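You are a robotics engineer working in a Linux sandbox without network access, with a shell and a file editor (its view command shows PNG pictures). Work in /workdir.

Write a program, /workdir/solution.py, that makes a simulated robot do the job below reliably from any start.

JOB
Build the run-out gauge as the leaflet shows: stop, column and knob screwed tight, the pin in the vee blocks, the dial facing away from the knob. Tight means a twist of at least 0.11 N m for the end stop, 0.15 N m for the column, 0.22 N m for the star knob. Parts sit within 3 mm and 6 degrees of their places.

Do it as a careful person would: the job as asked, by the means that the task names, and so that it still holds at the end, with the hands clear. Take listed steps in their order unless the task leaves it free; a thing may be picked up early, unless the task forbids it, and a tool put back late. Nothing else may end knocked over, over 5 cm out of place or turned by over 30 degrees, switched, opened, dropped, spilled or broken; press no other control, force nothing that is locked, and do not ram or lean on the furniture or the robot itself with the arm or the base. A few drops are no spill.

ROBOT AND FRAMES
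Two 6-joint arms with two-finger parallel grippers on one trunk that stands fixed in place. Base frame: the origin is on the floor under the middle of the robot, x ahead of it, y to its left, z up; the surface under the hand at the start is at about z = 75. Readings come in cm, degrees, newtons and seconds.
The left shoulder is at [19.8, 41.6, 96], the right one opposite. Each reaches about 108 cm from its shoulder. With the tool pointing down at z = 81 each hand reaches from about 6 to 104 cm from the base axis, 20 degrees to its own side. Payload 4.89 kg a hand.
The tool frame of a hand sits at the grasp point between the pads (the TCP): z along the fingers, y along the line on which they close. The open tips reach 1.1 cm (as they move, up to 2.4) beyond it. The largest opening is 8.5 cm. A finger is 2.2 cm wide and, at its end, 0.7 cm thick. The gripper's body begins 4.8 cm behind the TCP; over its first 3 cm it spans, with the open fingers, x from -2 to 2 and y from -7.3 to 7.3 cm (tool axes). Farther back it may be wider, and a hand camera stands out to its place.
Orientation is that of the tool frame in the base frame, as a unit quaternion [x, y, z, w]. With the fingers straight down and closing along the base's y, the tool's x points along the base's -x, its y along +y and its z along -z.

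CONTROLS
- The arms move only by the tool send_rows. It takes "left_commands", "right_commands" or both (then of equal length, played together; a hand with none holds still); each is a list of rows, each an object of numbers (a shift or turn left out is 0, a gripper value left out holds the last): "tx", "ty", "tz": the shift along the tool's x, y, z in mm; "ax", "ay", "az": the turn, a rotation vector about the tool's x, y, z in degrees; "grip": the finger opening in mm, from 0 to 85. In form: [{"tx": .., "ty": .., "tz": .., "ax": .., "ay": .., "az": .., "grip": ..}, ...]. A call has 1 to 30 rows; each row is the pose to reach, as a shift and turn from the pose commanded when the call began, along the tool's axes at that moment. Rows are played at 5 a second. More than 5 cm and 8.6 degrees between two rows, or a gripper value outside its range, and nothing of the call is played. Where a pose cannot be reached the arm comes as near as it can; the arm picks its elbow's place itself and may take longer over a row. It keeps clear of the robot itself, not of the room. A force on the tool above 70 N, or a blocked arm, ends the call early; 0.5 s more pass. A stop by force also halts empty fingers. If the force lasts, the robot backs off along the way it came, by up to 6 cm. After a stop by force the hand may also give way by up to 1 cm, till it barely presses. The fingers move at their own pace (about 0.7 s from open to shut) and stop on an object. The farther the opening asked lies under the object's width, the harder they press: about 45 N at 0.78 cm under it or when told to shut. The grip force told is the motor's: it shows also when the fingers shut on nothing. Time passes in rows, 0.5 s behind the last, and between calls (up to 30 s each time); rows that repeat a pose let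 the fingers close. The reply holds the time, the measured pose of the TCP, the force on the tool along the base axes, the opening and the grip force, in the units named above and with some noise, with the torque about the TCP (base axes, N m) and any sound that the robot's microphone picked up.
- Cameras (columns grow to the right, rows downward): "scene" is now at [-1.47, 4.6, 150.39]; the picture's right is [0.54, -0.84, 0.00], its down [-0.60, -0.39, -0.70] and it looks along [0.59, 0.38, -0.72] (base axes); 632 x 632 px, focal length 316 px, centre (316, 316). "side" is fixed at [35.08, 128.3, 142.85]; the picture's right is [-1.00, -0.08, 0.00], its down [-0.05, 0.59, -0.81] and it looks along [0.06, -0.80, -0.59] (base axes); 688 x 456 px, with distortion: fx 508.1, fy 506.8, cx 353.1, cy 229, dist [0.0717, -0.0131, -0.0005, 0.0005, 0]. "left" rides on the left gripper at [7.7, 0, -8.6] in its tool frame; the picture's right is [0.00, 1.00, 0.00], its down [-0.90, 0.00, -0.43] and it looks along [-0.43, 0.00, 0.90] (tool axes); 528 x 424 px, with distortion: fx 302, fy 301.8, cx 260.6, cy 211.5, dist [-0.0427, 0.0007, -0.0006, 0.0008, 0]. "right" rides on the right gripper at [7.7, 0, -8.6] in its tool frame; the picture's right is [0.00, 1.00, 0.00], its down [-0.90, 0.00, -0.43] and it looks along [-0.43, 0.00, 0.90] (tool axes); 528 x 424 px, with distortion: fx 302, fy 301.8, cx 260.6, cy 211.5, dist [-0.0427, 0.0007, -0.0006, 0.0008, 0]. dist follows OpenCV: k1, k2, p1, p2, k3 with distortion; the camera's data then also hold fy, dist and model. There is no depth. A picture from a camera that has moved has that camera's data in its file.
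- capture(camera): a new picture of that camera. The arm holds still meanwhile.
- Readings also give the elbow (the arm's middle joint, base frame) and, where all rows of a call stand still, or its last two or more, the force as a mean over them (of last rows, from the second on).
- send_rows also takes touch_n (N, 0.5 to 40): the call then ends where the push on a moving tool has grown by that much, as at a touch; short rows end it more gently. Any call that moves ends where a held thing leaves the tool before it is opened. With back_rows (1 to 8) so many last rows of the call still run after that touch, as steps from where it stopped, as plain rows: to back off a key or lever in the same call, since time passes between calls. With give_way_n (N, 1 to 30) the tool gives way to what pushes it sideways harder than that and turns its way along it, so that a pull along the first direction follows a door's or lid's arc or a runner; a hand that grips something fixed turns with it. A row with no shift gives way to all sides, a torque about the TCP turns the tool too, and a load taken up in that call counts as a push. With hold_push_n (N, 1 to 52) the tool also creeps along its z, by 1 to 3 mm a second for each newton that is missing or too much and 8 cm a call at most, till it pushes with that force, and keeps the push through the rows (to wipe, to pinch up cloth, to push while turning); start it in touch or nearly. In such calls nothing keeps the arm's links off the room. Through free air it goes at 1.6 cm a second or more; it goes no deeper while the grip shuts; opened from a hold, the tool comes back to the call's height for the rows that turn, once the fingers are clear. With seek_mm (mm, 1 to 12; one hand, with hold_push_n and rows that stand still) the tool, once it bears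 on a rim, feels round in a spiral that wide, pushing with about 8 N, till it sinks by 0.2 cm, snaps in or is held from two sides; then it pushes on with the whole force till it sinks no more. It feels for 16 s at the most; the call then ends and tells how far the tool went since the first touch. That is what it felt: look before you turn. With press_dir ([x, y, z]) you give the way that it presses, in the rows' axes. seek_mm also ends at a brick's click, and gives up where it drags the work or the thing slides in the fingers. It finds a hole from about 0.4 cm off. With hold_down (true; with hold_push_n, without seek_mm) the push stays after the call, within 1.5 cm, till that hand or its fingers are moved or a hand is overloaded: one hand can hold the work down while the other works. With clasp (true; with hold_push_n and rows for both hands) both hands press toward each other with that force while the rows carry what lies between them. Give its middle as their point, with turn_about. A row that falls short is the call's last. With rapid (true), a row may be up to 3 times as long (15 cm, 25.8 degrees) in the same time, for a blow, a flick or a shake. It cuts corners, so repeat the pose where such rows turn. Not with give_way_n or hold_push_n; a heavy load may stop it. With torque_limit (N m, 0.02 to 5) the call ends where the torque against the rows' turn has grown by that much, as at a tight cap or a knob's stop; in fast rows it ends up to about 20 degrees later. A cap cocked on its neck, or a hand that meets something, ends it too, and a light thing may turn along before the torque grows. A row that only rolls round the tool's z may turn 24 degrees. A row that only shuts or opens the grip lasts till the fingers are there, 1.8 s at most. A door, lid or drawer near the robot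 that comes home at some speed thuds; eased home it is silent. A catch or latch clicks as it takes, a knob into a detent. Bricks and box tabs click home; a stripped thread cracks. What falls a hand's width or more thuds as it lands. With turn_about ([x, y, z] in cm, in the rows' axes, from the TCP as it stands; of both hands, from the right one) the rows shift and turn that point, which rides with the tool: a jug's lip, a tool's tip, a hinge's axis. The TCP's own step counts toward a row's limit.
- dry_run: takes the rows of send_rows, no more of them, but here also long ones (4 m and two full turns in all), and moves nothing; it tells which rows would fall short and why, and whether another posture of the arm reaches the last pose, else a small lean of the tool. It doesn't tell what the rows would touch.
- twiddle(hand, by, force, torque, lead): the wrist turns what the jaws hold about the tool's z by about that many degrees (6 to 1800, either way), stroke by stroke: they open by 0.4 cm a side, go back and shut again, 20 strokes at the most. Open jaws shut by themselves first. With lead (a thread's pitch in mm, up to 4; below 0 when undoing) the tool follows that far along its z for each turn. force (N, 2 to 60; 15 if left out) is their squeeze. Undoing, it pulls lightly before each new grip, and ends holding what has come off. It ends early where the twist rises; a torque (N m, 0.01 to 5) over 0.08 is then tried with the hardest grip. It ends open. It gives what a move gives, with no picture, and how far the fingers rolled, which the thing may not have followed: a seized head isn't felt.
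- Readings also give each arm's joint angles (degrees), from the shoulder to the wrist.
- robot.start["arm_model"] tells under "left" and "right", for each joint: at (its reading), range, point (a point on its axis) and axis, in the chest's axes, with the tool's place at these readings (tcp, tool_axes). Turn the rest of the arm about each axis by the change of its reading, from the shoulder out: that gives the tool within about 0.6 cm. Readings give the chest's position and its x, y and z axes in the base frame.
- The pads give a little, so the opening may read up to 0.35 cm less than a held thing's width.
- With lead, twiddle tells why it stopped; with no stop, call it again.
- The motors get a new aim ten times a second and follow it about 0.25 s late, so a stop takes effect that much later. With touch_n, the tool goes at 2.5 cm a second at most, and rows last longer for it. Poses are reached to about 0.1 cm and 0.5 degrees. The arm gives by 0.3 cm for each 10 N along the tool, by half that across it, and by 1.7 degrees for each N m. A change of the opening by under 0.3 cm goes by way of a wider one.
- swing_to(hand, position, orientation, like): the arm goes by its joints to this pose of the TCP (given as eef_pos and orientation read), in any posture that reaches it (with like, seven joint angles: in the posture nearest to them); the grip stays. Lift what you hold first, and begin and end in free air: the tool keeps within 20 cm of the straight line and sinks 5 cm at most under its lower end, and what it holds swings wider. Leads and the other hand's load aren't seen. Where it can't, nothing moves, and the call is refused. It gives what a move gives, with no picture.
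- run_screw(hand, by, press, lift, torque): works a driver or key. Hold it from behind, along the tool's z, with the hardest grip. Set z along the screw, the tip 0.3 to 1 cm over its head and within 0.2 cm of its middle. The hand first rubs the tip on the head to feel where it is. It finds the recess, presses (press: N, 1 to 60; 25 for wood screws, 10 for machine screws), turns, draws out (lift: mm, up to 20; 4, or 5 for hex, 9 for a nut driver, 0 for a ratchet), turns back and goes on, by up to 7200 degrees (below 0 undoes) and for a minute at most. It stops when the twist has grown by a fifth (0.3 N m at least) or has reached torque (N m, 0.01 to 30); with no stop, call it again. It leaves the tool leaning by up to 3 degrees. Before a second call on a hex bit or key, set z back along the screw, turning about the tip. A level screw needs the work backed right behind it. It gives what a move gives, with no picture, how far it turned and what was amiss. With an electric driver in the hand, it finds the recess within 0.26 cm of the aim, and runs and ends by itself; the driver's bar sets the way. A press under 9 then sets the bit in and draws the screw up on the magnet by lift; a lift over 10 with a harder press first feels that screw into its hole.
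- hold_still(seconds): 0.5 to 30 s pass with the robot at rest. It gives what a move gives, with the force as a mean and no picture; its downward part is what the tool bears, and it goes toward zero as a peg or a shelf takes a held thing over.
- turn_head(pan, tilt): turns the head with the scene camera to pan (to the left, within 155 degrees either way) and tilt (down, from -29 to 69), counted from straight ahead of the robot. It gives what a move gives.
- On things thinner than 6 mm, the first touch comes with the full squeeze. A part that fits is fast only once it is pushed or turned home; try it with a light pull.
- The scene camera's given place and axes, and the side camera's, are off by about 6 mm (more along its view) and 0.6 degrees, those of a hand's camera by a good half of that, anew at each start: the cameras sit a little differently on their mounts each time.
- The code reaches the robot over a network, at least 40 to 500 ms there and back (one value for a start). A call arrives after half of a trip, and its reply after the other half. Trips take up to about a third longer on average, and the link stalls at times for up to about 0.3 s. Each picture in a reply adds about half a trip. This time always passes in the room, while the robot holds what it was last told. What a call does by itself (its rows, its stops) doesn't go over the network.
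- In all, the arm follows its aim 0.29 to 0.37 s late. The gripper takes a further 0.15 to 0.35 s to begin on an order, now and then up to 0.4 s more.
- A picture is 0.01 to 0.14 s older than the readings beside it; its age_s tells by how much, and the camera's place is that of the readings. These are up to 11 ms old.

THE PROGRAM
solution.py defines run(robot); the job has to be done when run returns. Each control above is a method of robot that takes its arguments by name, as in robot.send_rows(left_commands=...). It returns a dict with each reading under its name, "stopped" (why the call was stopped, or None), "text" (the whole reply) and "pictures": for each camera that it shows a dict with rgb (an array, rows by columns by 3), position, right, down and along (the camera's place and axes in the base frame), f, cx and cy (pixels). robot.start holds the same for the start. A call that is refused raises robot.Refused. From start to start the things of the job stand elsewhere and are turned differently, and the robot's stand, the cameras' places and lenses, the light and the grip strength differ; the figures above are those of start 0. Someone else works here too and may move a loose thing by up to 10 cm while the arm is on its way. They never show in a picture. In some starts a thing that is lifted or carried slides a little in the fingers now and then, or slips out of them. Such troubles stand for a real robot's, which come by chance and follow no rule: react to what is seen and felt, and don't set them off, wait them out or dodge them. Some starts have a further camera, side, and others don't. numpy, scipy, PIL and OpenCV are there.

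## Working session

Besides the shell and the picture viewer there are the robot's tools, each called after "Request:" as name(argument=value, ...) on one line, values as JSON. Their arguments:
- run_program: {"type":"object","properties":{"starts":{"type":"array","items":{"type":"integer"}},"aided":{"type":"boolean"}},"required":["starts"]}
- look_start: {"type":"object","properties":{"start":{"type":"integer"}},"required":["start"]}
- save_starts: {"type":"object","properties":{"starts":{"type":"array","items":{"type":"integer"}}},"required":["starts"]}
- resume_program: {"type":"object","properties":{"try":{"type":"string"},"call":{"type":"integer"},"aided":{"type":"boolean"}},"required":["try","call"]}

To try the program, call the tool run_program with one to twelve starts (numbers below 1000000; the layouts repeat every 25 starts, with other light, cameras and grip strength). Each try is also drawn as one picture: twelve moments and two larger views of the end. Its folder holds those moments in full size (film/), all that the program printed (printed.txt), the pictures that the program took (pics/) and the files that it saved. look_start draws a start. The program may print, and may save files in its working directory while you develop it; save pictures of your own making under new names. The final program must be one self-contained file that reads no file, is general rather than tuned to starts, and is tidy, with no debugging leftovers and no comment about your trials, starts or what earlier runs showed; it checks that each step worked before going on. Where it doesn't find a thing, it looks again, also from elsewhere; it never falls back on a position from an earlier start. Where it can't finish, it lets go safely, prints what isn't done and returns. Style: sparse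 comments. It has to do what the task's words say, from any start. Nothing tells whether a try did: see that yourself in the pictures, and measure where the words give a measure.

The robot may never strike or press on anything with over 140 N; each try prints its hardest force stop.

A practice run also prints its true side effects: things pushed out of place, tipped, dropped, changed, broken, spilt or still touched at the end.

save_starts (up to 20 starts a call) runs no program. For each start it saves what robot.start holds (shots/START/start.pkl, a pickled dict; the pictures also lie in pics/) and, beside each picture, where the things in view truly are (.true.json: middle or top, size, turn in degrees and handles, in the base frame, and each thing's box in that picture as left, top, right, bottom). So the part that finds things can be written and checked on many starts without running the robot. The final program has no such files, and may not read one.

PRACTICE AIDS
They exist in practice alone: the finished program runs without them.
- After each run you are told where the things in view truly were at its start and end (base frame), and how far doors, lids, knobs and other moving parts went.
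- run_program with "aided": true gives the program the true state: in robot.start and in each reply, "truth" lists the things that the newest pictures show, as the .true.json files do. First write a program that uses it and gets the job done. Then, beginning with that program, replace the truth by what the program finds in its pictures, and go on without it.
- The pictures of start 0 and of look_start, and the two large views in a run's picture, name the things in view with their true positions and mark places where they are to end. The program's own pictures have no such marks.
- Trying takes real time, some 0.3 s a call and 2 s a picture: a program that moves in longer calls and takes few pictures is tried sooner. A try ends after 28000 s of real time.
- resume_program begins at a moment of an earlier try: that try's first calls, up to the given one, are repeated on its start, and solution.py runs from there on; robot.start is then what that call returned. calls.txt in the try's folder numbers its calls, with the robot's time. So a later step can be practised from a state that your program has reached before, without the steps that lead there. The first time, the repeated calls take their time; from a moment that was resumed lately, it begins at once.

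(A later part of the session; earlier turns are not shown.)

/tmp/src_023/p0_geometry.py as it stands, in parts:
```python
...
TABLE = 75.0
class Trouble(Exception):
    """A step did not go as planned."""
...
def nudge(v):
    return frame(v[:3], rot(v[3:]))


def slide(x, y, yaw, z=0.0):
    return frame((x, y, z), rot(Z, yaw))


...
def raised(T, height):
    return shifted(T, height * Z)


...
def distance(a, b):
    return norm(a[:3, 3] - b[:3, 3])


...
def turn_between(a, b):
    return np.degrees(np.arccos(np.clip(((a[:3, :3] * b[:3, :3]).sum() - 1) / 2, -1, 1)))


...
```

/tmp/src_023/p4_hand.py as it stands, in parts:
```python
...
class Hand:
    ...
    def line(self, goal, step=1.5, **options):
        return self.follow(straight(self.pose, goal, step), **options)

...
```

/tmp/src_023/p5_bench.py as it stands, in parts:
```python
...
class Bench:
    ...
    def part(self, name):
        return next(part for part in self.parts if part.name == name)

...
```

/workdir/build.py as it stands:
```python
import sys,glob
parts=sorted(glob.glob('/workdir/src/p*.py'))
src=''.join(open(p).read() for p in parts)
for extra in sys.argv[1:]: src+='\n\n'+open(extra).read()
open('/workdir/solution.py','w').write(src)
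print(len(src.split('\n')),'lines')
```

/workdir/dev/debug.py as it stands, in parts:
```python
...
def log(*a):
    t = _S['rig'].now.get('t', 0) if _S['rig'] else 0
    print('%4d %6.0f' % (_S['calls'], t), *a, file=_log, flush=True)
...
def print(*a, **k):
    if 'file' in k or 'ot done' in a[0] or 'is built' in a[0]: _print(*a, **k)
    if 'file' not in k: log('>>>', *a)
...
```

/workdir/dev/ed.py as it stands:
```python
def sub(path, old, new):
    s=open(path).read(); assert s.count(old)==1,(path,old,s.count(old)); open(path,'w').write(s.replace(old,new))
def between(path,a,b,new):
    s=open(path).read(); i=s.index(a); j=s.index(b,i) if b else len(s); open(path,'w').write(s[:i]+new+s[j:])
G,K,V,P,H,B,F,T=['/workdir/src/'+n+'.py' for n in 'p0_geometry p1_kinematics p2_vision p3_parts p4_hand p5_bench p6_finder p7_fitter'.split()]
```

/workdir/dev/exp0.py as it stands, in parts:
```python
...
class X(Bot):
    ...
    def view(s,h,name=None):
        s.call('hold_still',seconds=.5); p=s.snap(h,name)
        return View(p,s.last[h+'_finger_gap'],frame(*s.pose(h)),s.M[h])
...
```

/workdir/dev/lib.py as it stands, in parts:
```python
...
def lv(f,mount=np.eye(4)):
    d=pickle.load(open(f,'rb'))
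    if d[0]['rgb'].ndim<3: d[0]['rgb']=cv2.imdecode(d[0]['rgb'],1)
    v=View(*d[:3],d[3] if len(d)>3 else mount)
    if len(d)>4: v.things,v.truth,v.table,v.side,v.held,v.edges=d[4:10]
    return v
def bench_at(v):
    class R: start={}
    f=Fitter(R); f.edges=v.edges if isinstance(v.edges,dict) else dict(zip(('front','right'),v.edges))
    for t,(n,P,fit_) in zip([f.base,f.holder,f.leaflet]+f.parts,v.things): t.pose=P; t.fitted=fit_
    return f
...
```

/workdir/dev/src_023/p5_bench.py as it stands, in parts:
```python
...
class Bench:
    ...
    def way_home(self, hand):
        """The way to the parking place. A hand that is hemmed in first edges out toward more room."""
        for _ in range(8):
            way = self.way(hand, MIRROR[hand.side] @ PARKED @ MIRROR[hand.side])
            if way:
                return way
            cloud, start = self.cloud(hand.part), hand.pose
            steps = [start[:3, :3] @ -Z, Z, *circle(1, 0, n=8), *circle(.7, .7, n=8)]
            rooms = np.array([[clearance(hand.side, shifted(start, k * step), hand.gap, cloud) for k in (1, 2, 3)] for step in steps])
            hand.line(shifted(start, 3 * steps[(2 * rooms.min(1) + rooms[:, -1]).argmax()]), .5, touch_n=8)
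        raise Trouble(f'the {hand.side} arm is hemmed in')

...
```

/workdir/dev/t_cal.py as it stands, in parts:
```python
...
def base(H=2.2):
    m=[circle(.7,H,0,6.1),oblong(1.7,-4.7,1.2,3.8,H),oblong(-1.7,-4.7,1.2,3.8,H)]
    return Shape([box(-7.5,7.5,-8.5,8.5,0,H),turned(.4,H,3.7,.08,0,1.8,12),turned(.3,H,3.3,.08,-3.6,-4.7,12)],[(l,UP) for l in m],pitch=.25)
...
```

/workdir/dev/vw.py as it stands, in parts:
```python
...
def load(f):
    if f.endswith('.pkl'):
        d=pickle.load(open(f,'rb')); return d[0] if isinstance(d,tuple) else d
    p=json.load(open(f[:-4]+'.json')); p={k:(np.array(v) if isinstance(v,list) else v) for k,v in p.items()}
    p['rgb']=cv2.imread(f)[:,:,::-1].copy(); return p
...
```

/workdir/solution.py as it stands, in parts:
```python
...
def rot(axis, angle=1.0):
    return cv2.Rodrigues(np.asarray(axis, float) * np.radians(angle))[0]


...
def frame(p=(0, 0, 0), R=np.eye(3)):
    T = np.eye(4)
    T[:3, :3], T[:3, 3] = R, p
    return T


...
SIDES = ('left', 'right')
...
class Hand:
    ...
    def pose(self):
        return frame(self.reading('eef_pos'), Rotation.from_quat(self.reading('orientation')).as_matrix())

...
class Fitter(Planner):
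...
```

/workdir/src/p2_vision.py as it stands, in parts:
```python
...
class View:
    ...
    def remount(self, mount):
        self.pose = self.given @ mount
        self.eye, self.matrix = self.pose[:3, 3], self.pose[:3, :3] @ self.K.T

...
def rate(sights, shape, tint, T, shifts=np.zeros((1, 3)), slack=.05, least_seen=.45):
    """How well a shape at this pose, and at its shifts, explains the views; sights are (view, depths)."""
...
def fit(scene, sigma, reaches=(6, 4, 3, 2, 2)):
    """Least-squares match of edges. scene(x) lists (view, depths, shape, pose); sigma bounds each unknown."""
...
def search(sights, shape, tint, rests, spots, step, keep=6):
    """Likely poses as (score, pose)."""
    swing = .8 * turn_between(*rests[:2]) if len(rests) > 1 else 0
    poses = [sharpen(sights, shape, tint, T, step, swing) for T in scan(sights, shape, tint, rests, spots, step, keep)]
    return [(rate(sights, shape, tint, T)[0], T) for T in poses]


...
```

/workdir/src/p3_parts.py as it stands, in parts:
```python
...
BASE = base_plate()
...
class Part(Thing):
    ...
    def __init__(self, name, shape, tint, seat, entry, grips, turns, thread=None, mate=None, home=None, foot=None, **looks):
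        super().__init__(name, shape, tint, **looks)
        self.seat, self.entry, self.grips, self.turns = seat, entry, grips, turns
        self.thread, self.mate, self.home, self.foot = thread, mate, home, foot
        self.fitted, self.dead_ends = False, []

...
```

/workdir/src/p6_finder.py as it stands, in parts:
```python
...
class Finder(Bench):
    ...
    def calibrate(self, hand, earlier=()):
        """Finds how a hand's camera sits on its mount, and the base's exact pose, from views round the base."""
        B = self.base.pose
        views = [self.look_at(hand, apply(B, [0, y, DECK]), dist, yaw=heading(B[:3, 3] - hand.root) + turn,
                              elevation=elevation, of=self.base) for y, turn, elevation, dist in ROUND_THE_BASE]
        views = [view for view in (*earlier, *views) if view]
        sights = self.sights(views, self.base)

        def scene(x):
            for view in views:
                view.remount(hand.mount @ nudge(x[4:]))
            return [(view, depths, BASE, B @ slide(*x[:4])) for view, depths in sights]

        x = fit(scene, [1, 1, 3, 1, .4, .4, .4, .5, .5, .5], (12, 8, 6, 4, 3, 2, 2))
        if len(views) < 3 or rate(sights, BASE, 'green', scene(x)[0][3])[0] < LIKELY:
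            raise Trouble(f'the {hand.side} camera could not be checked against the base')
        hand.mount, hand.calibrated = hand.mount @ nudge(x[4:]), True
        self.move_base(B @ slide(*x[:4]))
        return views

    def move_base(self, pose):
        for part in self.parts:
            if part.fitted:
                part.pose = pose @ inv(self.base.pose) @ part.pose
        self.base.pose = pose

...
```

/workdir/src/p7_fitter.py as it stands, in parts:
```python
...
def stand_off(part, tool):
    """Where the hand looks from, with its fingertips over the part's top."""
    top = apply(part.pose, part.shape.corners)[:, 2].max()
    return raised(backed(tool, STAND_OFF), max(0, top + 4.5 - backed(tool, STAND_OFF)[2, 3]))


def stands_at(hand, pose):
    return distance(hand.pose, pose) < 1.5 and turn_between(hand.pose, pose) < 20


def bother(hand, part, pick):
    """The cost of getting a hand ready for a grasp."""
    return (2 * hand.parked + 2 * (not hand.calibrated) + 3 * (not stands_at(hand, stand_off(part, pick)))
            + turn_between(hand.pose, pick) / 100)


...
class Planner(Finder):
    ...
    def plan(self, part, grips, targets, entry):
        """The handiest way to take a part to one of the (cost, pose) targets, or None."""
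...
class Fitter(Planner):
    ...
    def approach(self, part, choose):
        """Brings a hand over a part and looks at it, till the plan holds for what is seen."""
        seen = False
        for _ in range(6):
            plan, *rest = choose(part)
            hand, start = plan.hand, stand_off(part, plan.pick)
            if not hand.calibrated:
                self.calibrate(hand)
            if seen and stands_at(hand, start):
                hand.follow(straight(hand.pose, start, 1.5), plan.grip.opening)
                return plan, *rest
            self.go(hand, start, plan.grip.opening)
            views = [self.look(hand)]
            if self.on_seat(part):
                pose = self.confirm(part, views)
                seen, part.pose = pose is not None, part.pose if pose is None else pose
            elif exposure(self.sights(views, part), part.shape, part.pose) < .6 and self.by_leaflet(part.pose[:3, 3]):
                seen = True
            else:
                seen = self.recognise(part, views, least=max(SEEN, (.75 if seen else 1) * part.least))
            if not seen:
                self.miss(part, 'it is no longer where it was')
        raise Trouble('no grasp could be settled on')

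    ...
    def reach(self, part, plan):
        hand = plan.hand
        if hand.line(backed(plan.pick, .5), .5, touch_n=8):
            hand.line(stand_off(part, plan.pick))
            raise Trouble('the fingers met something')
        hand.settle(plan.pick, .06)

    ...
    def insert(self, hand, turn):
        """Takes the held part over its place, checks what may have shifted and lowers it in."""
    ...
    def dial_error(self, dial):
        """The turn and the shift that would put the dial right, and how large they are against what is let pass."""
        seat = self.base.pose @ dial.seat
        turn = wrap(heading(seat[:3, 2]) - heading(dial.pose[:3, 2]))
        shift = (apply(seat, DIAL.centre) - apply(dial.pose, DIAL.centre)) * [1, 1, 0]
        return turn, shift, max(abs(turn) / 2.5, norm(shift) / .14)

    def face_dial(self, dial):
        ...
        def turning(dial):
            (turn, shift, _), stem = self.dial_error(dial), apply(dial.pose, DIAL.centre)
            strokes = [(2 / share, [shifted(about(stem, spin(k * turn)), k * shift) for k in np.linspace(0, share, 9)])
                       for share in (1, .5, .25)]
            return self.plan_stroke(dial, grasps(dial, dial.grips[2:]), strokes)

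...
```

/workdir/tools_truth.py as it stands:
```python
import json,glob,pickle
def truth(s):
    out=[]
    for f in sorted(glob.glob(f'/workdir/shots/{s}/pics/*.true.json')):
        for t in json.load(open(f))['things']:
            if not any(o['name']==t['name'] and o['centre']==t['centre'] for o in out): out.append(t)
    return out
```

```bash
cd /workdir && cat dev/lib.py && cat > /tmp/tcal.py <<'E'
exec(open('/workdir/dev/lib.py').read())
import re, json
for d in sorted(glob.glob('/workdir/runs/023_start*')):
    s=int(d.split('start')[1]); tr=None
    for f in glob.glob(f'/workdir/shots/{s%25}/pics/*.true.json'):
        for t in json.load(open(f))['things']:
            if t['name']=='gauge base': tr=t
    ns=[]
    for l in open(d+'/log.txt'):
        m=re.search(r'view (\d+) ',l)
        if m: ns.append(int(m.group(1)))
        if ' CAL ' in l:
            k=int(l.split()[4]); use=ns[-k:]
            views=[lv(f'{d}/v{n:03d}.pkl') for n in use]; f=bench_at(views[-1]); B=f.base.pose; B=raised(B,TABLE-B[2,3])
            sights=f.sights(views,f.base)
            def scene(x):
                for v in views: v.remount(nudge(x[4:]))
                return [(v,dp,BASE,B@slide(*x[:4])) for v,dp in sights]
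            out=[]
            for sz in (1,.002):
                x=fit(scene,[1,1,3,sz,.4,.4,.4,.5,.5,.5],(12,8,6,4,3,2,2)); T=B@slide(*x[:4])
                out.append('err %5.2f %5.2f %5.2f sc %.2f mount %s'%(*(T[:3,3]-[*tr['centre'][:2],75]),rate(sights,BASE,'green',scene(x)[0][3])[0],np.round(x[4:],2)))
            print(s,k,' | '.join(out))
E
python3 /tmp/tcal.py
```

```text
import glob,pickle,time,sys,json
sys.path[:0]=['/workdir','/workdir/dev']
for _p in sorted(glob.glob('/workdir/src/p*.py')): exec(compile(open(_p).read(),_p,'exec'))
from tools_truth import truth
from vw import sheet
np.set_printoptions(suppress=True,precision=2,linewidth=160)
def lv(f,mount=np.eye(4)):
    d=pickle.load(open(f,'rb'))
    if d[0]['rgb'].ndim<3: d[0]['rgb']=cv2.imdecode(d[0]['rgb'],1)
    v=View(*d[:3],d[3] if len(d)>3 else mount)
    if len(d)>4: v.things,v.truth,v.table,v.side,v.held,v.edges=d[4:10]
    return v
def bench_at(v):
    class R: start={}
    f=Fitter(R); f.edges=v.edges if isinstance(v.edges,dict) else dict(zip(('front','right'),v.edges))
    for t,(n,P,fit_) in zip([f.base,f.holder,f.leaflet]+f.parts,v.things): t.pose=P; t.fitted=fit_
    return f
def overlay(v,items,scale=2,crop=None,flip=True):
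    im=cv2.resize(v.rgb.astype(np.uint8),None,fx=scale,fy=scale,interpolation=cv2.INTER_CUBIC); D=v.depths([]); A=[]
    for shape,T in items:
        i,uv,n=v.outline(shape,T,D); A.append(uv)
        for p in (uv+.5)*scale-.5: cv2.circle(im,(int(round(p[0])),int(round(p[1]))),1 if scale>3 else 0,(255,0,255),-1)
    if crop and len(np.vstack(A)):
        A=np.vstack(A); lo=np.maximum((A.min(0)-crop)*scale,0).astype(int); hi=((A.max(0)+crop)*scale).astype(int); im=im[lo[1]:hi[1],lo[0]:hi[0]]
    return np.ascontiguousarray(im[::-1,::-1]) if flip and v.tool is not None else im
def tpose(t):
    T=slide(*t['centre'][:2],t['yaw'],t['foot_top_z'][0])
    if t['name']=='dial indicator': T=T@frame([0,1.65,0])
    if t['name']=='setting pin': T=T@frame([0,0,.6],rot(X,90))
    return T
def yaw(T): return heading(T[:3,0])
25 16 err  0.02  0.01 -0.06 sc 0.61 mount [-0.2  -0.14  0.05  0.04 -0.08  0.06] | err  0.02  0.01 -0.00 sc 0.60 mount [-0.2  -0.12 -0.01  0.04 -0.08  0.05]
26 16 err -0.03  0.00  0.05 sc 0.61 mount [-0.19  0.07  0.54 -0.11 -0.41  0.39] | err -0.03  0.00  0.00 sc 0.61 mount [-0.19  0.05  0.58 -0.11 -0.41  0.39]
28 16 err  0.02 -0.00  0.01 sc 0.60 mount [-0.18  0.31 -0.5   0.19 -0.08  0.07] | err  0.02 -0.00  0.00 sc 0.60 mount [-0.18  0.31 -0.49  0.19 -0.08  0.07]
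28 10 err -0.01  0.04  0.08 sc 0.61 mount [-0.06  0.26 -0.55  0.21  0.55 -0.16] | err -0.01  0.04  0.00 sc 0.61 mount [-0.06  0.23 -0.48  0.21  0.57 -0.18]
29 16 err  0.08  0.07  0.18 sc 0.58 mount [ 0.5   0.05  0.29 -0.17 -0.1   0.36] | err  0.08  0.07  0.00 sc 0.58 mount [ 0.51 -0.03  0.46 -0.17 -0.11  0.34]
29 10 err  0.18 -0.01 -0.25 sc 0.36 mount [-0.47 -0.37 -0.36  0.14  0.45  0.29] | err  0.18 -0.04 -0.00 sc 0.37 mount [-0.48 -0.23 -0.57  0.17  0.47  0.13]
30 16 err  0.03 -0.01  0.02 sc 0.59 mount [-0.16  0.02  0.36  0.18  0.39 -0.23] | err  0.03 -0.01  0.00 sc 0.59 mount [-0.15  0.01  0.37  0.18  0.39 -0.22]
30 10 err -0.02  0.02  0.23 sc 0.62 mount [-0.06 -0.16 -0.31 -0.01 -0.32  0.2 ] | err -0.02  0.02  0.00 sc 0.62 mount [-0.05 -0.28 -0.11 -0.07 -0.32  0.16]
32 16 err  0.11 -0.01  0.01 sc 0.59 mount [-0.02  0.03 -0.16  0.19  0.17  0.13] | err  0.11 -0.01  0.00 sc 0.59 mount [-0.02  0.02 -0.15  0.2   0.17  0.13]
32 10 err  0.05  0.03 -0.30 sc 0.36 mount [ 0.11 -0.27 -0.29  0.49  0.29 -0.43] | err  0.12 -0.04  0.00 sc 0.33 mount [ 0.25 -0.06 -0.56  0.62 -0.21  0.29]
33 16 err -0.04 -0.02 -0.02 sc 0.59 mount [-0.15  0.25 -0.06 -0.15 -0.22 -0.23] | err -0.04 -0.02 -0.00 sc 0.59 mount [-0.15  0.26 -0.07 -0.15 -0.22 -0.23]
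33 10 err  0.02 -0.00  0.15 sc 0.39 mount [ 0.03  0.08  0.14 -0.11 -0.17 -0.07] | err  0.03 -0.01  0.00 sc 0.38 mount [ 0.02 -0.04  0.24 -0.17 -0.15 -0.14]
34 16 err  0.01 -0.01  0.02 sc 0.55 mount [ 0.2   0.    0.36 -0.09  0.15  0.13] | err  0.01 -0.01  0.00 sc 0.55 mount [ 0.2  -0.01  0.38 -0.09  0.15  0.13]
38 16 err  0.02  0.10  0.13 sc 0.61 mount [-0.16  0.33  0.21 -0.12  0.23  0.09] | err  0.02  0.10  0.00 sc 0.62 mount [-0.16  0.28  0.33 -0.1   0.24  0.08]
38 10 err -0.09  0.09  0.09 sc 0.51 mount [-0.1  -0.14  0.31  0.44 -0.7  -0.2 ] | err -0.09  0.08  0.00 sc 0.52 mount [-0.1  -0.19  0.38  0.42 -0.71 -0.2 ]
42 16 err  0.06 -0.01  0.07 sc 0.61 mount [ 0.29  0.24  0.32  0.17 -0.42 -0.03] | err  0.06 -0.01  0.00 sc 0.62 mount [ 0.28  0.21  0.38  0.17 -0.41 -0.05]
42 10 err  0.06  0.03 -0.00 sc 0.59 mount [-0.16 -0.14  0.08  0.11 -0.03 -0.01] | err  0.06  0.03 -0.00 sc 0.59 mount [-0.16 -0.14  0.08  0.11 -0.03 -0.  ]
43 16 err -0.00  0.06  0.03 sc 0.58 mount [-0.08  0.26  0.69  0.14  0.08 -0.03] | err -0.00  0.06  0.00 sc 0.57 mount [-0.08  0.25  0.72  0.14  0.08 -0.03]
43 10 err -0.09  0.02  0.10 sc 0.57 mount [-0.19  0.07  0.49  0.07  0.3   0.18] | err -0.09  0.02  0.00 sc 0.57 mount [-0.2   0.01  0.58  0.05  0.3   0.16]
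45 16 err  0.07  0.02  0.11 sc 0.64 mount [ 0.43  0.06  0.68  0.17 -0.15  0.29] | err  0.07  0.02  0.00 sc 0.63 mount [ 0.43  0.02  0.78  0.18 -0.13  0.27]
45 10 err  0.11  0.07  0.02 sc 0.64 mount [ 0.23 -0.07 -0.67 -0.02 -0.04 -0.07] | err  0.11  0.07  0.00 sc 0.64 mount [ 0.23 -0.08 -0.65 -0.02 -0.04 -0.07]
```

```bash
cd /workdir && cat dev/exp_part.py; grep -n ">>>\|left the tool\|SOUND" runs/023_start29/log.txt | tail -12 | cut -c1-220; awk '/==== PART dial/{f=1} f' runs/023_start29/log.txt | head -30 | cut -c1-200
```

```text
# dev only: skip the survey with the state of an earlier run, and work on one part
_JOBS = {31.39: ('017_start8', 47, 'dial indicator'), 50.87: ('017_start21', 27, 'gauge arm')}
def _build(self):
    import glob
    run_, n, name = _JOBS[min(_JOBS, key=lambda k: abs(k - self.rig.now['left_eef_pos'][0]))]
    for hand in self.hands:
        hand.line(raised(hand.pose, PARKED[2, 3] - hand.pose[2, 3]), 4)
        self.drive(hand, self.way(hand, drawn_in(hand.side, hand.pose)) or [[hand.pose] * 2])
        self.park(hand)
    x = pickle.load(open('/workdir/runs/%s/v%03d.pkl' % (run_, n), 'rb'))
    for t, (_, P, _) in zip([self.base, self.holder, self.leaflet] + self.parts, x[4]): t.pose = P
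    self.edges = dict(zip(('front', 'right'), x[9]))
    for fn in sorted(glob.glob('/workdir/runs/%s/v*.pkl' % run_))[n - 1:]:
        y = pickle.load(open(fn, 'rb'))
        h = self.hands[SIDES.index(y[7])]
        if abs(y[3] - np.eye(4)).max() > 1e-6: h.mount, h.calibrated = y[3], True
    self.patch = Delaunay([t.pose[:2, 3] for t in self.known() if t.pose is not None])
    part = self.part(name); log([(t.name, _p(t.pose)) for t in self.known()])
    for k in range(4):
        try:
            if part.last_seen is not None and not self.recover(part): break
            try:
                plan, to_seat = self.choose(part)
                if to_seat: return log('>>> REACHABLE')
            except OutOfReach: pass
            self.bring(part)
        except Trouble as trouble:
            print(str(trouble)); self.let_go(); part.last_seen = part.pose[:3, 3]
Fitter.build = _build
165: 218    628 >>> The vee block is in place.
182: 240    664 >>> The setting pin is in place.
201: 266    713 >>> The thick spacer is in place.
224: 294    773 >>> The thin spacer is in place.
258: 330    837 >>> The gauge arm is in place.
277: 353    877 >>> The washer is in place.
308: 391   1107 >>> The star knob is in place.
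327: 414   1147 >>> The stem bush is in place.
350: 463   1240     send_rows {} | row 17 (right): the held thing left the tool | pos [30.87, 31.52, 89.62] F [-0.5, 0.4, -0.6] M [-0.01, 0.01, 0.02] gap 0.0
351: 463   1240 >>> With the dial indicator: stopped in row 17 (right hand): the held thing left the tool; the commanded pose is now the measured one.
521: 683   1828 >>> Stopped: the dial indicator could not be found.
522: 684   1832 >>> Not done: dial indicator
 414   1147 ==== PART dial indicator (28.23 17.67 75.00 y-19.0 t0.0) seat (35.88 46.74 87.58 y-95.4 t90.0) cpu 41
 414   1147   plan left grip 0 tilt 45 (28.48 18.40 77.47 y-109.0 t135.0) seat (34.57 47.43 87.58 y39.6 t90.0)
 417   1152   view 68 left (29.80 22.91 82.42 y-108.7 t135.1)
 417   1152   nearby dial indicator r 1.2 score 0.46 0.46 (28.23 17.67 75.00 y-19.0 t0.0) -> (28.25 17.85 75.00 y118.4 t0.0) 
 417   1152   plan right grip 0 tilt 30 (27.98 17.70 77.59 y28.4 t150.0) seat (35.36 47.57 87.58 y-20.4 t90.0)
 422   1173   view 69 right (35.31 34.64 101.80 y-111.0 t170.3)
 425   1176   view 70 right (35.07 41.41 90.82 y-95.7 t170.3)
 428   1180   view 71 right (38.19 43.07 91.00 y-146.0 t170.9)
 432   1191   view 72 right (36.41 44.58 91.92 y99.3 t159.9)
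 435   1198   view 73 right (36.23 39.75 89.66 y-115.9 t160.3)
 438   1202   view 74 right (35.92 41.76 91.11 y-111.2 t170.3)
 441   1206   view 75 right (43.54 39.71 89.65 y-60.7 t160.3)
 444   1208   view 76 right (44.88 41.36 90.88 y-66.0 t170.8)
 447   1212   view 77 right (39.53 42.71 91.13 y-45.9 t170.2)
 450   1215   view 78 right (43.57 38.26 96.43 y-65.9 t170.6)
 450   1215   base (39.76 46.41 75.18 y-95.4 t0.0) -> (39.88 46.39 74.75 y-95.3 t0.0)
 450   1215 CAL right 10 [-0.47 -0.37 -0.36] [0.15 0.44 0.28] (39.88 46.39 74.75 y-95.3 t0.0)
 453   1221   view 79 right (25.06 15.85 83.79 y28.2 t150.0)
 453   1221   nearby dial indicator r 1.2 score 0.50 0.50 (28.25 17.85 75.00 y118.4 t0.0) -> (28.37 17.87 75.00 y118.2 t0.0) 
 453   1221   plan right grip 0 tilt 30 (28.10 17.73 77.59 y28.2 t150.0) seat (35.48 47.54 87.15 y-20.3 t90.0)
 455   1226     send_rows {'touch_n': 8} |  | pos [27.87, 17.66, 78.05] F [0.2, -0.2, -0.6] M [-0.01, -0.01, -0.04] gap 5.84
 461   1235   took dial indicator gap 4.34 F [0.4 1.  2.7] grip 37.7
 463   1240     send_rows {} | row 17 (right): the held thing left the tool | pos [30.87, 31.52, 89.62] F [-0.5, 0.4, -0.6] M [-0.01, 0.01, 0.02] gap 0.0
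 463   1240 >>> With the dial indicator: stopped in row 17 (right hand): the held thing left the tool; the commanded pose is now the measured one.
 467   1246   view 80 right (31.24 30.54 87.69 y-68.6 t177.5)
 470   1251   view 81 right (29.72 30.87 87.80 y-148.8 t177.4)
 470   1251   sweep dial indicator [80, 81] ['0.21 (33.78 37.12 75.00 y97.9 t0.0)', '0.15 (33.87 39.25 77.06 y18.9 t82.4)', '0.14 (33.68 37.19 75.00 y-61.7 t0.0)']
 470   1251   inspect dial indicator [30.87 31.52 89.62] False None
 473   1259   view 82 right (29.93 28.19 94.32 y-108.7 t174.3)
 473   1259   sweep dial indicator [82] ['0.26 (33.68 37.22 76.60 y-80.0 t180.0)', '0.17 (33.25 37.44 77.06 y41.1 t82.4)', '0.13 (33.86 37.37 75.00 y93.1 t0.0)']
```

```bash
cd /workdir && python3 - <<'E'
import sys; sys.path.insert(0,'dev')
from ed import *
sub(F,"""                view.remount(hand.mount @ nudge(x[4:]))
            return [(view, depths, BASE, B @ slide(*x[:4])) for view, depths in sights]

        x = fit(scene, [1, 1, 3, 1, .4, .4, .4, .5, .5, .5], (12, 8, 6, 4, 3, 2, 2))""","""                view.remount(hand.mount @ nudge(x[3:]))
            return [(view, depths, BASE, B @ slide(*x[:3])) for view, depths in sights]

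        x = fit(scene, [1, 1, 3, .4, .4, .4, .5, .5, .5], (12, 8, 6, 4, 3, 2, 2))""")
sub(F,"""hand.mount @ nudge(x[4:]), True
        self.move_base(B @ slide(*x[:4]))""","""hand.mount @ nudge(x[3:]), True
        self.move_base(B @ slide(*x[:3]))""")
sub(T,"strokes = [(2 / share, [","strokes = [(8 / share, [")
sub(T,"""        for _ in range(6):
            if self.dial_error(dial)[2] < 1:""","""        for _ in range(8):
            if self.dial_error(dial)[2] < 1:""")
sub(T,'''    """The cost of getting a hand ready for a grasp."""
    return (2 * hand.parked + 2 * (not hand.calibrated) + 3 * (not stands_at(hand, stand_off(part, pick)))
            + turn_between(hand.pose, pick) / 100)''','''    """The cost of getting a hand ready for a grasp, and of trying again where the fingers have met something."""
    snags = sum((distance(pick, T) < 2) * (1 + (turn_between(pick, T) < 20)) for T in part.snags)
    return (2 * hand.parked + 2 * (not hand.calibrated) + 3 * (not stands_at(hand, stand_off(part, pick)))
            + turn_between(hand.pose, pick) / 100 + 6 * snags)''')
sub(T,"""            hand.line(stand_off(part, plan.pick))
            raise Trouble('the fingers met something')""","""            part.snags.append(plan.pick)
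            hand.line(stand_off(part, plan.pick))
            raise Trouble('the fingers met something')""")
sub(P,"self.fitted, self.dead_ends = False, []","self.fitted, self.dead_ends, self.snags = False, [], []")
E
grep -n "slide(" src/*.py
```

```text
src/p0_geometry.py:57:def slide(x, y, yaw, z=0.0):
src/p2_vision.py:330:        return about(centre, slide(*x)) @ T
src/p6_finder.py:78:            return [(view, depths, BASE, B @ slide(*x[:3])) for view, depths in sights]
src/p6_finder.py:84:        self.move_base(B @ slide(*x[:3]))
```

```bash
cd /workdir && python3 - <<'E'
import sys; sys.path.insert(0,'dev')
from ed import *
sub(G,"""def slide(x, y, yaw, z=0.0):
    return frame((x, y, z), rot(Z, yaw))""","""def slide(x, y, yaw):
    return frame((x, y, 0), rot(Z, yaw))""")
sub('/workdir/dev/lib.py',"T=slide(*t['centre'][:2],t['yaw'],t['foot_top_z'][0])","T=raised(slide(*t['centre'][:2],t['yaw']),t['foot_top_z'][0])")
E
sed -n 460,468p runs/023_start29/calls.txt | cut -c1-160
cat > dev/exp_resume.py <<'E'
# dev only: go on from the state of an earlier run
_RUN, _N, _LOST = '023_start29', 80, 'dial indicator'
def _survey(self):
    import glob
    x = pickle.load(open('/workdir/runs/%s/v%03d.pkl' % (_RUN, _N), 'rb'))
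    for t, (_, P, ft) in zip([self.base, self.holder, self.leaflet] + self.parts, x[4]):
        t.pose = P
        if t in self.parts: t.fitted = bool(ft)
    self.edges = x[9]
    for fn in sorted(glob.glob('/workdir/runs/%s/v*.pkl' % _RUN))[:_N]:
        y = pickle.load(open(fn, 'rb'))
        h = self.hands[SIDES.index(y[7])]
        if abs(y[3] - np.eye(4)).max() > 1e-6: h.mount, h.calibrated = y[3], True
    y = pickle.load(open('/workdir/runs/%s/v%03d.pkl' % (_RUN, 18), 'rb'))
    self.patch = Delaunay([P[:2, 3] for _, P, _ in y[4] if P is not None])
    self.move_base(raised(self.base.pose, TABLE - self.base.pose[2, 3]))
    for h in self.hands: h.parked = h.side != x[7]
    part = self.part(_LOST); part.pose, part.last_seen = None, self.hands[SIDES.index(x[7])].pose[:3, 3]
Fitter.survey = _survey
E
python3 build.py dev/debug.py dev/exp_resume.py && python3 -c "import ast;ast.parse(open('/workdir/solution.py').read())"
```

```text
460 1232.3 s send_rows
461 1234.6 s send_rows
462 1236.2 s send_rows
463 1240.5 s send_rows
464 1242.3 s send_rows
465 1244.9 s send_rows
466 1246.1 s hold_still
467 1246.3 s capture
468 1249.7 s send_rows
2202 lines
```

Request:
resume_program(try="023_start29", call=464)

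```text
start 29: the program ran to its end; ended at 1242 s after 0 calls; force stops 0; side effects: none; picture: runs/024_start29/film.png
truly, at the start (base frame, cm): gauge base middle [39.7, 46.4, 76.8], turned -95.0 degrees; vee block middle [35.8, 78.7, 77.1], turned 9.0 degrees; vee block middle [23.6, 75.8, 77.1], turned 0.0 degrees; setting pin middle [45.3, 75.2, 75.6], turned -16.0 degrees; guide rod middle [45.2, 25.5, 79.6], turned -86.0 degrees; thick spacer middle [28.6, 26.5, 75.7], turned 72.0 degrees; thin spacer middle [61.0, 24.8, 75.5], turned -33.0 degrees; gauge arm middle [59.3, 75.7, 75.6], turned -119.0 degrees; washer middle [45.6, 20.7, 80.4], turned -86.0 degrees; stem bush middle [55.5, 27.8, 76.0], turned -77.0 degrees; dial indicator middle [29.7, 18.5, 75.8], turned 118.0 degrees; end stop middle [26.3, 57.1, 77.1], turned 155.0 degrees; column middle [47.8, 64.1, 79.1], turned 12.0 degrees; star knob middle [26.1, 47.4, 76.3], turned 17.0 degrees; parts holder middle [45.6, 20.0, 77.6], turned -86.0 degrees; outer plate middle [51.0, 107.4, 77.0], turned 0.0 degrees
truly, at the end (base frame, cm): gauge base middle [39.7, 46.4, 76.8], turned -95.0 degrees; vee block middle [35.1, 48.5, 78.4], turned 84.0 degrees; vee block middle [34.8, 45.2, 78.4], turned -96.0 degrees; setting pin middle [35.0, 46.8, 80.5], turned -6.0 degrees; guide rod middle [45.7, 45.9, 80.6], turned -61.0 degrees; thick spacer middle [41.5, 46.3, 81.3], turned 111.0 degrees; thin spacer middle [41.5, 46.3, 82.5], turned -9.0 degrees; gauge arm middle [40.3, 46.3, 83.6], turned -94.0 degrees; washer middle [41.4, 46.2, 84.4], turned -45.0 degrees; stem bush middle [35.0, 46.7, 84.0], turned -49.0 degrees; dial indicator middle [35.2, 37.9, 77.3],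 turned -69.0 degrees; end stop middle [35.3, 50.3, 79.6], turned 153.0 degrees; column middle [41.4, 46.2, 81.7], turned -3.0 degrees; star knob middle [41.4, 46.2, 85.9], turned -36.0 degrees; parts holder middle [45.6, 20.0, 77.6], turned -86.0 degrees
EXCEPTION or Qhull 2020.2.r 2020/08/31:
  run-id 838462078  delaunay  Qbbound-last  Qtriangulate  Qcoplanar-keep
  Q12-allow-wide  Qz-infinity-point  _pre-merge  _zero-centrum  Qinterior-keep
  _maxoutside  0
```

```bash
cd /workdir && sed -i 's/(_RUN, 18)/(_RUN, 24)/' dev/exp_resume.py && python3 -c "
import pickle;print([P is not None for _,P,_ in pickle.load(open('runs/023_start29/v024.pkl','rb'))[4]])" && python3 build.py dev/debug.py dev/exp_resume.py
```

```text
[True, True, True, True, True, True, True, True, True, True, True, True, True, True, True, True]
2202 lines
```

Request:
resume_program(try="023_start29", call=464)

```text
start 29: the program ran to its end; ended at 1522 s after 114 calls; force stops 0; side effects: none; picture: runs/025_start29/film.png
truly, at the start (base frame, cm): gauge base middle [39.7, 46.4, 76.8], turned -95.0 degrees; vee block middle [35.8, 78.7, 77.1], turned 9.0 degrees; vee block middle [23.6, 75.8, 77.1], turned 0.0 degrees; setting pin middle [45.3, 75.2, 75.6], turned -16.0 degrees; guide rod middle [45.2, 25.5, 79.6], turned -86.0 degrees; thick spacer middle [28.6, 26.5, 75.7], turned 72.0 degrees; thin spacer middle [61.0, 24.8, 75.5], turned -33.0 degrees; gauge arm middle [59.3, 75.7, 75.6], turned -119.0 degrees; washer middle [45.6, 20.7, 80.4], turned -86.0 degrees; stem bush middle [55.5, 27.8, 76.0], turned -77.0 degrees; dial indicator middle [29.7, 18.5, 75.8], turned 118.0 degrees; end stop middle [26.3, 57.1, 77.1], turned 155.0 degrees; column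 middle [47.8, 64.1, 79.1], turned 12.0 degrees; star knob middle [26.1, 47.4, 76.3], turned 17.0 degrees; parts holder middle [45.6, 20.0, 77.6], turned -86.0 degrees; outer plate middle [51.0, 107.4, 77.0], turned 0.0 degrees
truly, at the end (base frame, cm): gauge base middle [39.7, 46.4, 76.8], turned -95.0 degrees; vee block middle [35.1, 48.5, 78.4], turned 84.0 degrees; vee block middle [34.8, 45.2, 78.4], turned -96.0 degrees; setting pin middle [35.0, 46.8, 80.5], turned -6.0 degrees; guide rod middle [45.7, 45.8, 80.5], turned -61.0 degrees; thick spacer middle [41.5, 46.3, 81.3], turned 109.0 degrees; thin spacer middle [41.5, 46.3, 82.5], turned -11.0 degrees; gauge arm middle [40.3, 46.4, 83.6], turned -96.0 degrees; washer middle [41.4, 46.2, 84.4], turned -47.0 degrees; stem bush middle [35.0, 46.9, 84.0], turned -54.0 degrees; dial indicator middle [35.0, 46.9, 85.7], turned -95.0 degrees; end stop middle [35.3, 50.3, 79.6], turned 153.0 degrees; column middle [41.4, 46.2, 81.7], turned -5.0 degrees; star knob middle [41.4, 46.2, 85.9], turned -38.0 degrees
The gauge is built.
```

```bash
cd /workdir && grep -vE "view [0-9]+ " runs/025_start29/log.txt | cut -c1-200 | head -70
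```

```text
   0      0   base (39.88 46.39 74.75 y-95.3 t0.0) -> (39.88 46.39 75.00 y-95.3 t0.0)
   0      0 ==== PART dial indicator None seat (36.00 46.72 87.40 y-95.3 t90.0) cpu 0
   6   1251   sweep dial indicator [1, 2] ['0.30 (33.71 38.12 76.21 y107.4 t44.3)', '0.28 (33.75 37.98 76.05 y92.6 t37.5)', '0.28 (33.80 37.94 75.95 y107.1 t32.6)']
   6   1251   inspect dial indicator [28.29 27.31 94.58] True (33.71 38.12 76.21 y107.4 t44.3)
   6   1251   stroke right tilt 0 (34.06 38.59 80.63 y-165.0 t180.0) -> (40.64 34.12 76.21 y107.4 t44.3)
   9   1265   nearby dial indicator r 1.2 score 0.41 0.41 (33.71 38.12 76.21 y107.4 t44.3) -> (33.53 37.94 76.21 y108.4 t44.3) 
   9   1265   nearby dial indicator r 7.5 score 0.36 0.36 (33.71 38.12 76.21 y107.4 t44.3) -> (33.60 38.08 76.21 y105.9 t44.3) 
   9   1265   nearby dial indicator r 7.5 score 0.36 0.36 (33.71 38.12 76.21 y107.4 t44.3) -> (33.60 38.08 76.21 y105.9 t44.3) 
   9   1265   nearby dial indicator r 7.5 score 0.36 0.36 (33.71 38.12 76.21 y107.4 t44.3) -> (33.60 38.08 76.21 y105.9 t44.3) 
   9   1265   nearby dial indicator r 7.5 score 0.36 0.36 (33.71 38.12 76.21 y107.4 t44.3) -> (33.60 38.08 76.21 y105.9 t44.3) 
   9   1265   stroke right tilt 0 (33.87 38.41 80.63 y-165.0 t180.0) -> (40.46 33.94 76.21 y108.4 t44.3)
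  11   1277     send_rows {'touch_n': 8} |  | pos [33.84, 38.34, 81.0] F [0.4, -0.6, 0.5] M [0.04, 0.02, 0.01] gap 2.02
  16   1288     send_rows {'touch_n': 12} |  | pos [40.59, 34.34, 80.71] F [0.4, -0.3, 0.1] M [0.0, 0.01, 0.0] gap 0.01
  26   1314   sweep dial indicator [4, 5] ['0.39 (33.73 37.16 75.00 y89.7 t0.0)', '0.34 (33.75 37.16 76.60 y-90.2 t180.0)', '0.29 (33.73 37.12 76.66 y-90.2 t177.4)']
  26   1314   inspect dial indicator [40.46 33.94 76.21] True (33.73 37.16 75.00 y89.7 t0.0)
  26   1314   stroke left tilt 15 (33.09 36.51 77.52 y-120.0 t165.0) -> (40.66 33.16 75.00 y89.7 t0.0)
  29   1343   nearby dial indicator r 1.2 score 0.45 0.45 (33.73 37.16 75.00 y89.7 t0.0) -> (33.73 37.21 75.00 y89.0 t0.0) 
  29   1343   stroke left tilt 15 (33.07 36.55 77.52 y-120.0 t165.0) -> (40.66 33.21 75.00 y89.0 t0.0)
  31   1357     send_rows {'touch_n': 8} |  | pos [33.09, 36.77, 78.07] F [0.4, -0.2, -0.6] M [0.01, 0.0, -0.04] gap 6.31
  36   1365     send_rows {'touch_n': 12} | row 3 (left): TOUCH | pos [33.49, 36.31, 77.5] F [-0.2, -0.6, -0.4] M [0.0, 0.02, -0.05] gap 4.33
  44   1376   sweep dial indicator [7, 8] ['0.40 (33.77 36.77 75.00 y104.5 t0.0)', '0.34 (33.79 36.79 76.60 y-76.7 t180.0)', '0.33 (33.87 36.66 75.02 y103.7 t6.0)']
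  44   1376   inspect dial indicator [40.66 33.21 75.  ] True (33.77 36.77 75.00 y104.5 t0.0)
  44   1376   plan left grip 1 tilt 15 (33.71 36.67 77.54 y-120.5 t165.0) STOPOVER (44.46 67.29 75.00 y180.0 t0.0)
  47   1391   nearby dial indicator r 1.2 score 0.42 0.42 (33.77 36.77 75.00 y104.5 t0.0) -> (33.79 36.83 75.00 y103.4 t0.0) 
  47   1391   nearby dial indicator r 7.5 score 0.41 0.41 (33.77 36.77 75.00 y104.5 t0.0) -> (33.79 36.83 75.00 y103.2 t0.0) 
  47   1391   nearby dial indicator r 7.5 score 0.41 0.41 (33.77 36.77 75.00 y104.5 t0.0) -> (33.79 36.83 75.00 y103.2 t0.0) 
  47   1391   nearby dial indicator r 7.5 score 0.41 0.41 (33.77 36.77 75.00 y104.5 t0.0) -> (33.79 36.83 75.00 y103.2 t0.0) 
  47   1391   nearby dial indicator r 7.5 score 0.41 0.41 (33.77 36.77 75.00 y104.5 t0.0) -> (33.79 36.83 75.00 y103.2 t0.0) 
  47   1391   plan left grip 1 tilt 15 (33.73 36.72 77.54 y-121.6 t165.0) STOPOVER (44.46 67.29 75.00 y180.0 t0.0)
  49   1398     send_rows {'touch_n': 8} |  | pos [33.85, 37.0, 78.18] F [0.3, -1.0, 1.0] M [0.0, 0.0, 0.06] gap 5.85
  55   1407   took dial indicator gap 4.36 F [ 0.5 -0.4 -0.2] grip 38.0
  59   1416   load [0. 0. 0.] turn 2.0 gap 4.36 score 0.32 
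  61   1420     send_rows {'touch_n': 3.5} | row 6 (left): TOUCH | pos [44.63, 67.17, 77.49] F [0.2, 1.1, -0.3] M [-0.01, 0.02, 0.0] gap 4.36
  61   1420   lowered (44.56 67.22 74.98 y179.9 t0.1) short -0.02
  65   1426   nearby dial indicator r 0.5 score 0.45 0.45 (44.56 67.22 75.00 y180.0 t0.0) -> (44.66 67.21 75.00 y-177.4 t0.0) 
  65   1426   plan left grip 0 tilt 30 (44.68 66.90 77.59 y-87.4 t150.0) seat (35.33 46.00 87.40 y-170.3 t90.0)
  68   1430   nearby dial indicator r 1.2 score 0.50 0.50 (44.66 67.21 75.00 y-177.4 t0.0) -> (44.67 67.15 75.00 y-175.3 t0.0) 
  68   1430   plan left grip 0 tilt 30 (44.70 66.83 77.59 y-85.3 t150.0) seat (35.33 46.00 87.40 y-170.3 t90.0)
  70   1436     send_rows {'touch_n': 8} |  | pos [44.66, 66.64, 78.14] F [0.9, 0.5, 0.1] M [-0.03, -0.02, -0.01] gap 5.86
  72   1440   took dial indicator gap 4.36 F [ 0.2 -0.8  3.1] grip 37.4
  76   1447   load [-0.02  0.   -0.17] turn 0.2 gap 4.31 score 0.33 
  76   1447   base score 0.26 exposure 0.22 True
  76   1447   mate (35.20 46.79 83.00 y24.7 t0.0) -> (34.97 46.90 83.00 y24.6 t0.0) 
  82   1461     send_rows {'touch_n': 3.5} |  | pos [34.69, 48.49, 88.0] F [-0.3, -0.6, -0.9] M [0.06, -0.03, 0.02] gap 4.31
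  83   1463     send_rows {'touch_n': 3.5} | row 5 (left): TOUCH | pos [34.73, 48.54, 87.67] F [-0.8, -1.1, 0.1] M [-0.06, -0.01, -0.03] gap 4.31
  83   1463   lowered (35.15 46.08 87.40 y-170.1 t89.9) short 0.01
  83   1463   felt 0.01
  83   1463   inserted (35.15 46.08 87.40 y-170.1 t89.9) seat (35.76 46.83 87.40 y-95.3 t90.0)
  87   1469   confirm dial indicator [14] score 0.53 (35.15 46.08 87.40 y-170.3 t90.0) -> (34.94 47.62 87.40 y10.3 t90.0) 
  87   1469   stroke left tilt 0 (35.02 46.87 89.92 y-170.3 t180.0) -> (35.90 46.76 87.40 y-95.3 t90.0)
  90   1474   confirm dial indicator [15] score 0.55 (35.15 46.08 87.40 y-170.3 t90.0) -> (34.98 47.54 87.40 y10.4 t90.0) 
  90   1474   stroke left tilt 0 (35.13 46.75 89.92 y-169.6 t180.0) -> (35.90 46.76 87.40 y-95.3 t90.0)
  92   1479     send_rows {'touch_n': 8} |  | pos [35.28, 46.79, 90.36] F [0.9, -0.1, 0.5] M [0.02, 0.04, -0.02] gap 3.02
  96   1485   took dial indicator gap 1.60 F [-0.3 -0.6  1. ] grip 37.9
 101   1497   confirm dial indicator [16] score 0.61 (35.85 46.73 87.40 y-95.3 t90.0) -> (35.80 46.87 87.40 y-95.3 t90.0) 
 101   1497 >>> The dial indicator is in place.
 101   1497 ==== REVIEW
 113   1514   base (39.88 46.39 75.00 y-95.3 t0.0) -> (39.80 46.47 75.00 y-95.5 t0.0)
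 113   1514   confirm end stop [17, 18, 19, 20] score 0.66 (35.35 50.36 77.50 y-95.5 t0.0) -> (35.36 50.40 77.50 y-96.1 t0.0) 
 113   1514   confirm column [17, 18, 19, 20] score 0.29 (41.50 46.31 77.50 y-95.5 t0.0) -> (41.50 46.32 77.50 y-126.0 t0.0) 
 113   1514   confirm guide rod [17, 18, 19, 20] score 0.47 (45.88 45.93 76.30 y-65.5 t0.0) -> (45.79 45.89 76.30 y-65.5 t0.0) 
 113   1514   confirm vee block [17, 18, 19, 20] score 0.25 (35.01 45.17 76.30 y84.5 t0.0) -> (34.83 45.27 76.30 y84.4 t0.0) 
 113   1514   confirm setting pin [17, 18, 19, 20] score 0.44 (35.01 46.91 80.55 y-95.5 t90.0) -> (35.01 46.87 80.55 y-97.1 t90.0) 
 113   1514   confirm thick spacer [17, 18, 19, 20] score 0.48 (41.58 46.33 80.60 y39.5 t0.0) -> (41.51 46.34 80.60 y37.8 t0.0) 
 113   1514   confirm gauge arm [17, 18, 19, 20] score 0.58 (40.40 46.42 83.00 y-95.5 t0.0) -> (40.37 46.45 83.00 y-95.6 t0.0) 
 113   1514   confirm washer [17, 18, 19, 20] score 0.16 (41.60 46.37 84.20 y-50.5 t0.0) -> (41.50 46.32 84.20 y-50.7 t0.0) 
 113   1514   confirm star knob [17, 18, 19, 20] score 0.40 (41.50 46.31 84.60 y-95.5 t0.0) -> (41.48 46.32 84.60 y-97.8 t0.0) 
 113   1514   confirm stem bush [17, 18, 19, 20] score 0.34 (35.03 46.93 83.00 y-95.5 t0.0) -> (35.02 47.00 83.00 y-96.2 t0.0) 
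 113   1514   confirm dial indicator [17, 18, 19, 20] score 0.38 (35.77 46.82 87.40 y-95.5 t90.0) -> (35.86 46.96 87.40 y-95.3 t90.0) 
 113   1514   review True (np.float64(-0.18777975509743783), array([-0.04, -0.1 ,  0.  ]), np.float64(0.8077471904864312))
```

```bash
cd /workdir && python3 build.py dev/debug.py && rm -rf dev/src_026 && cp -r src dev/src_026
```

```text
2181 lines
```

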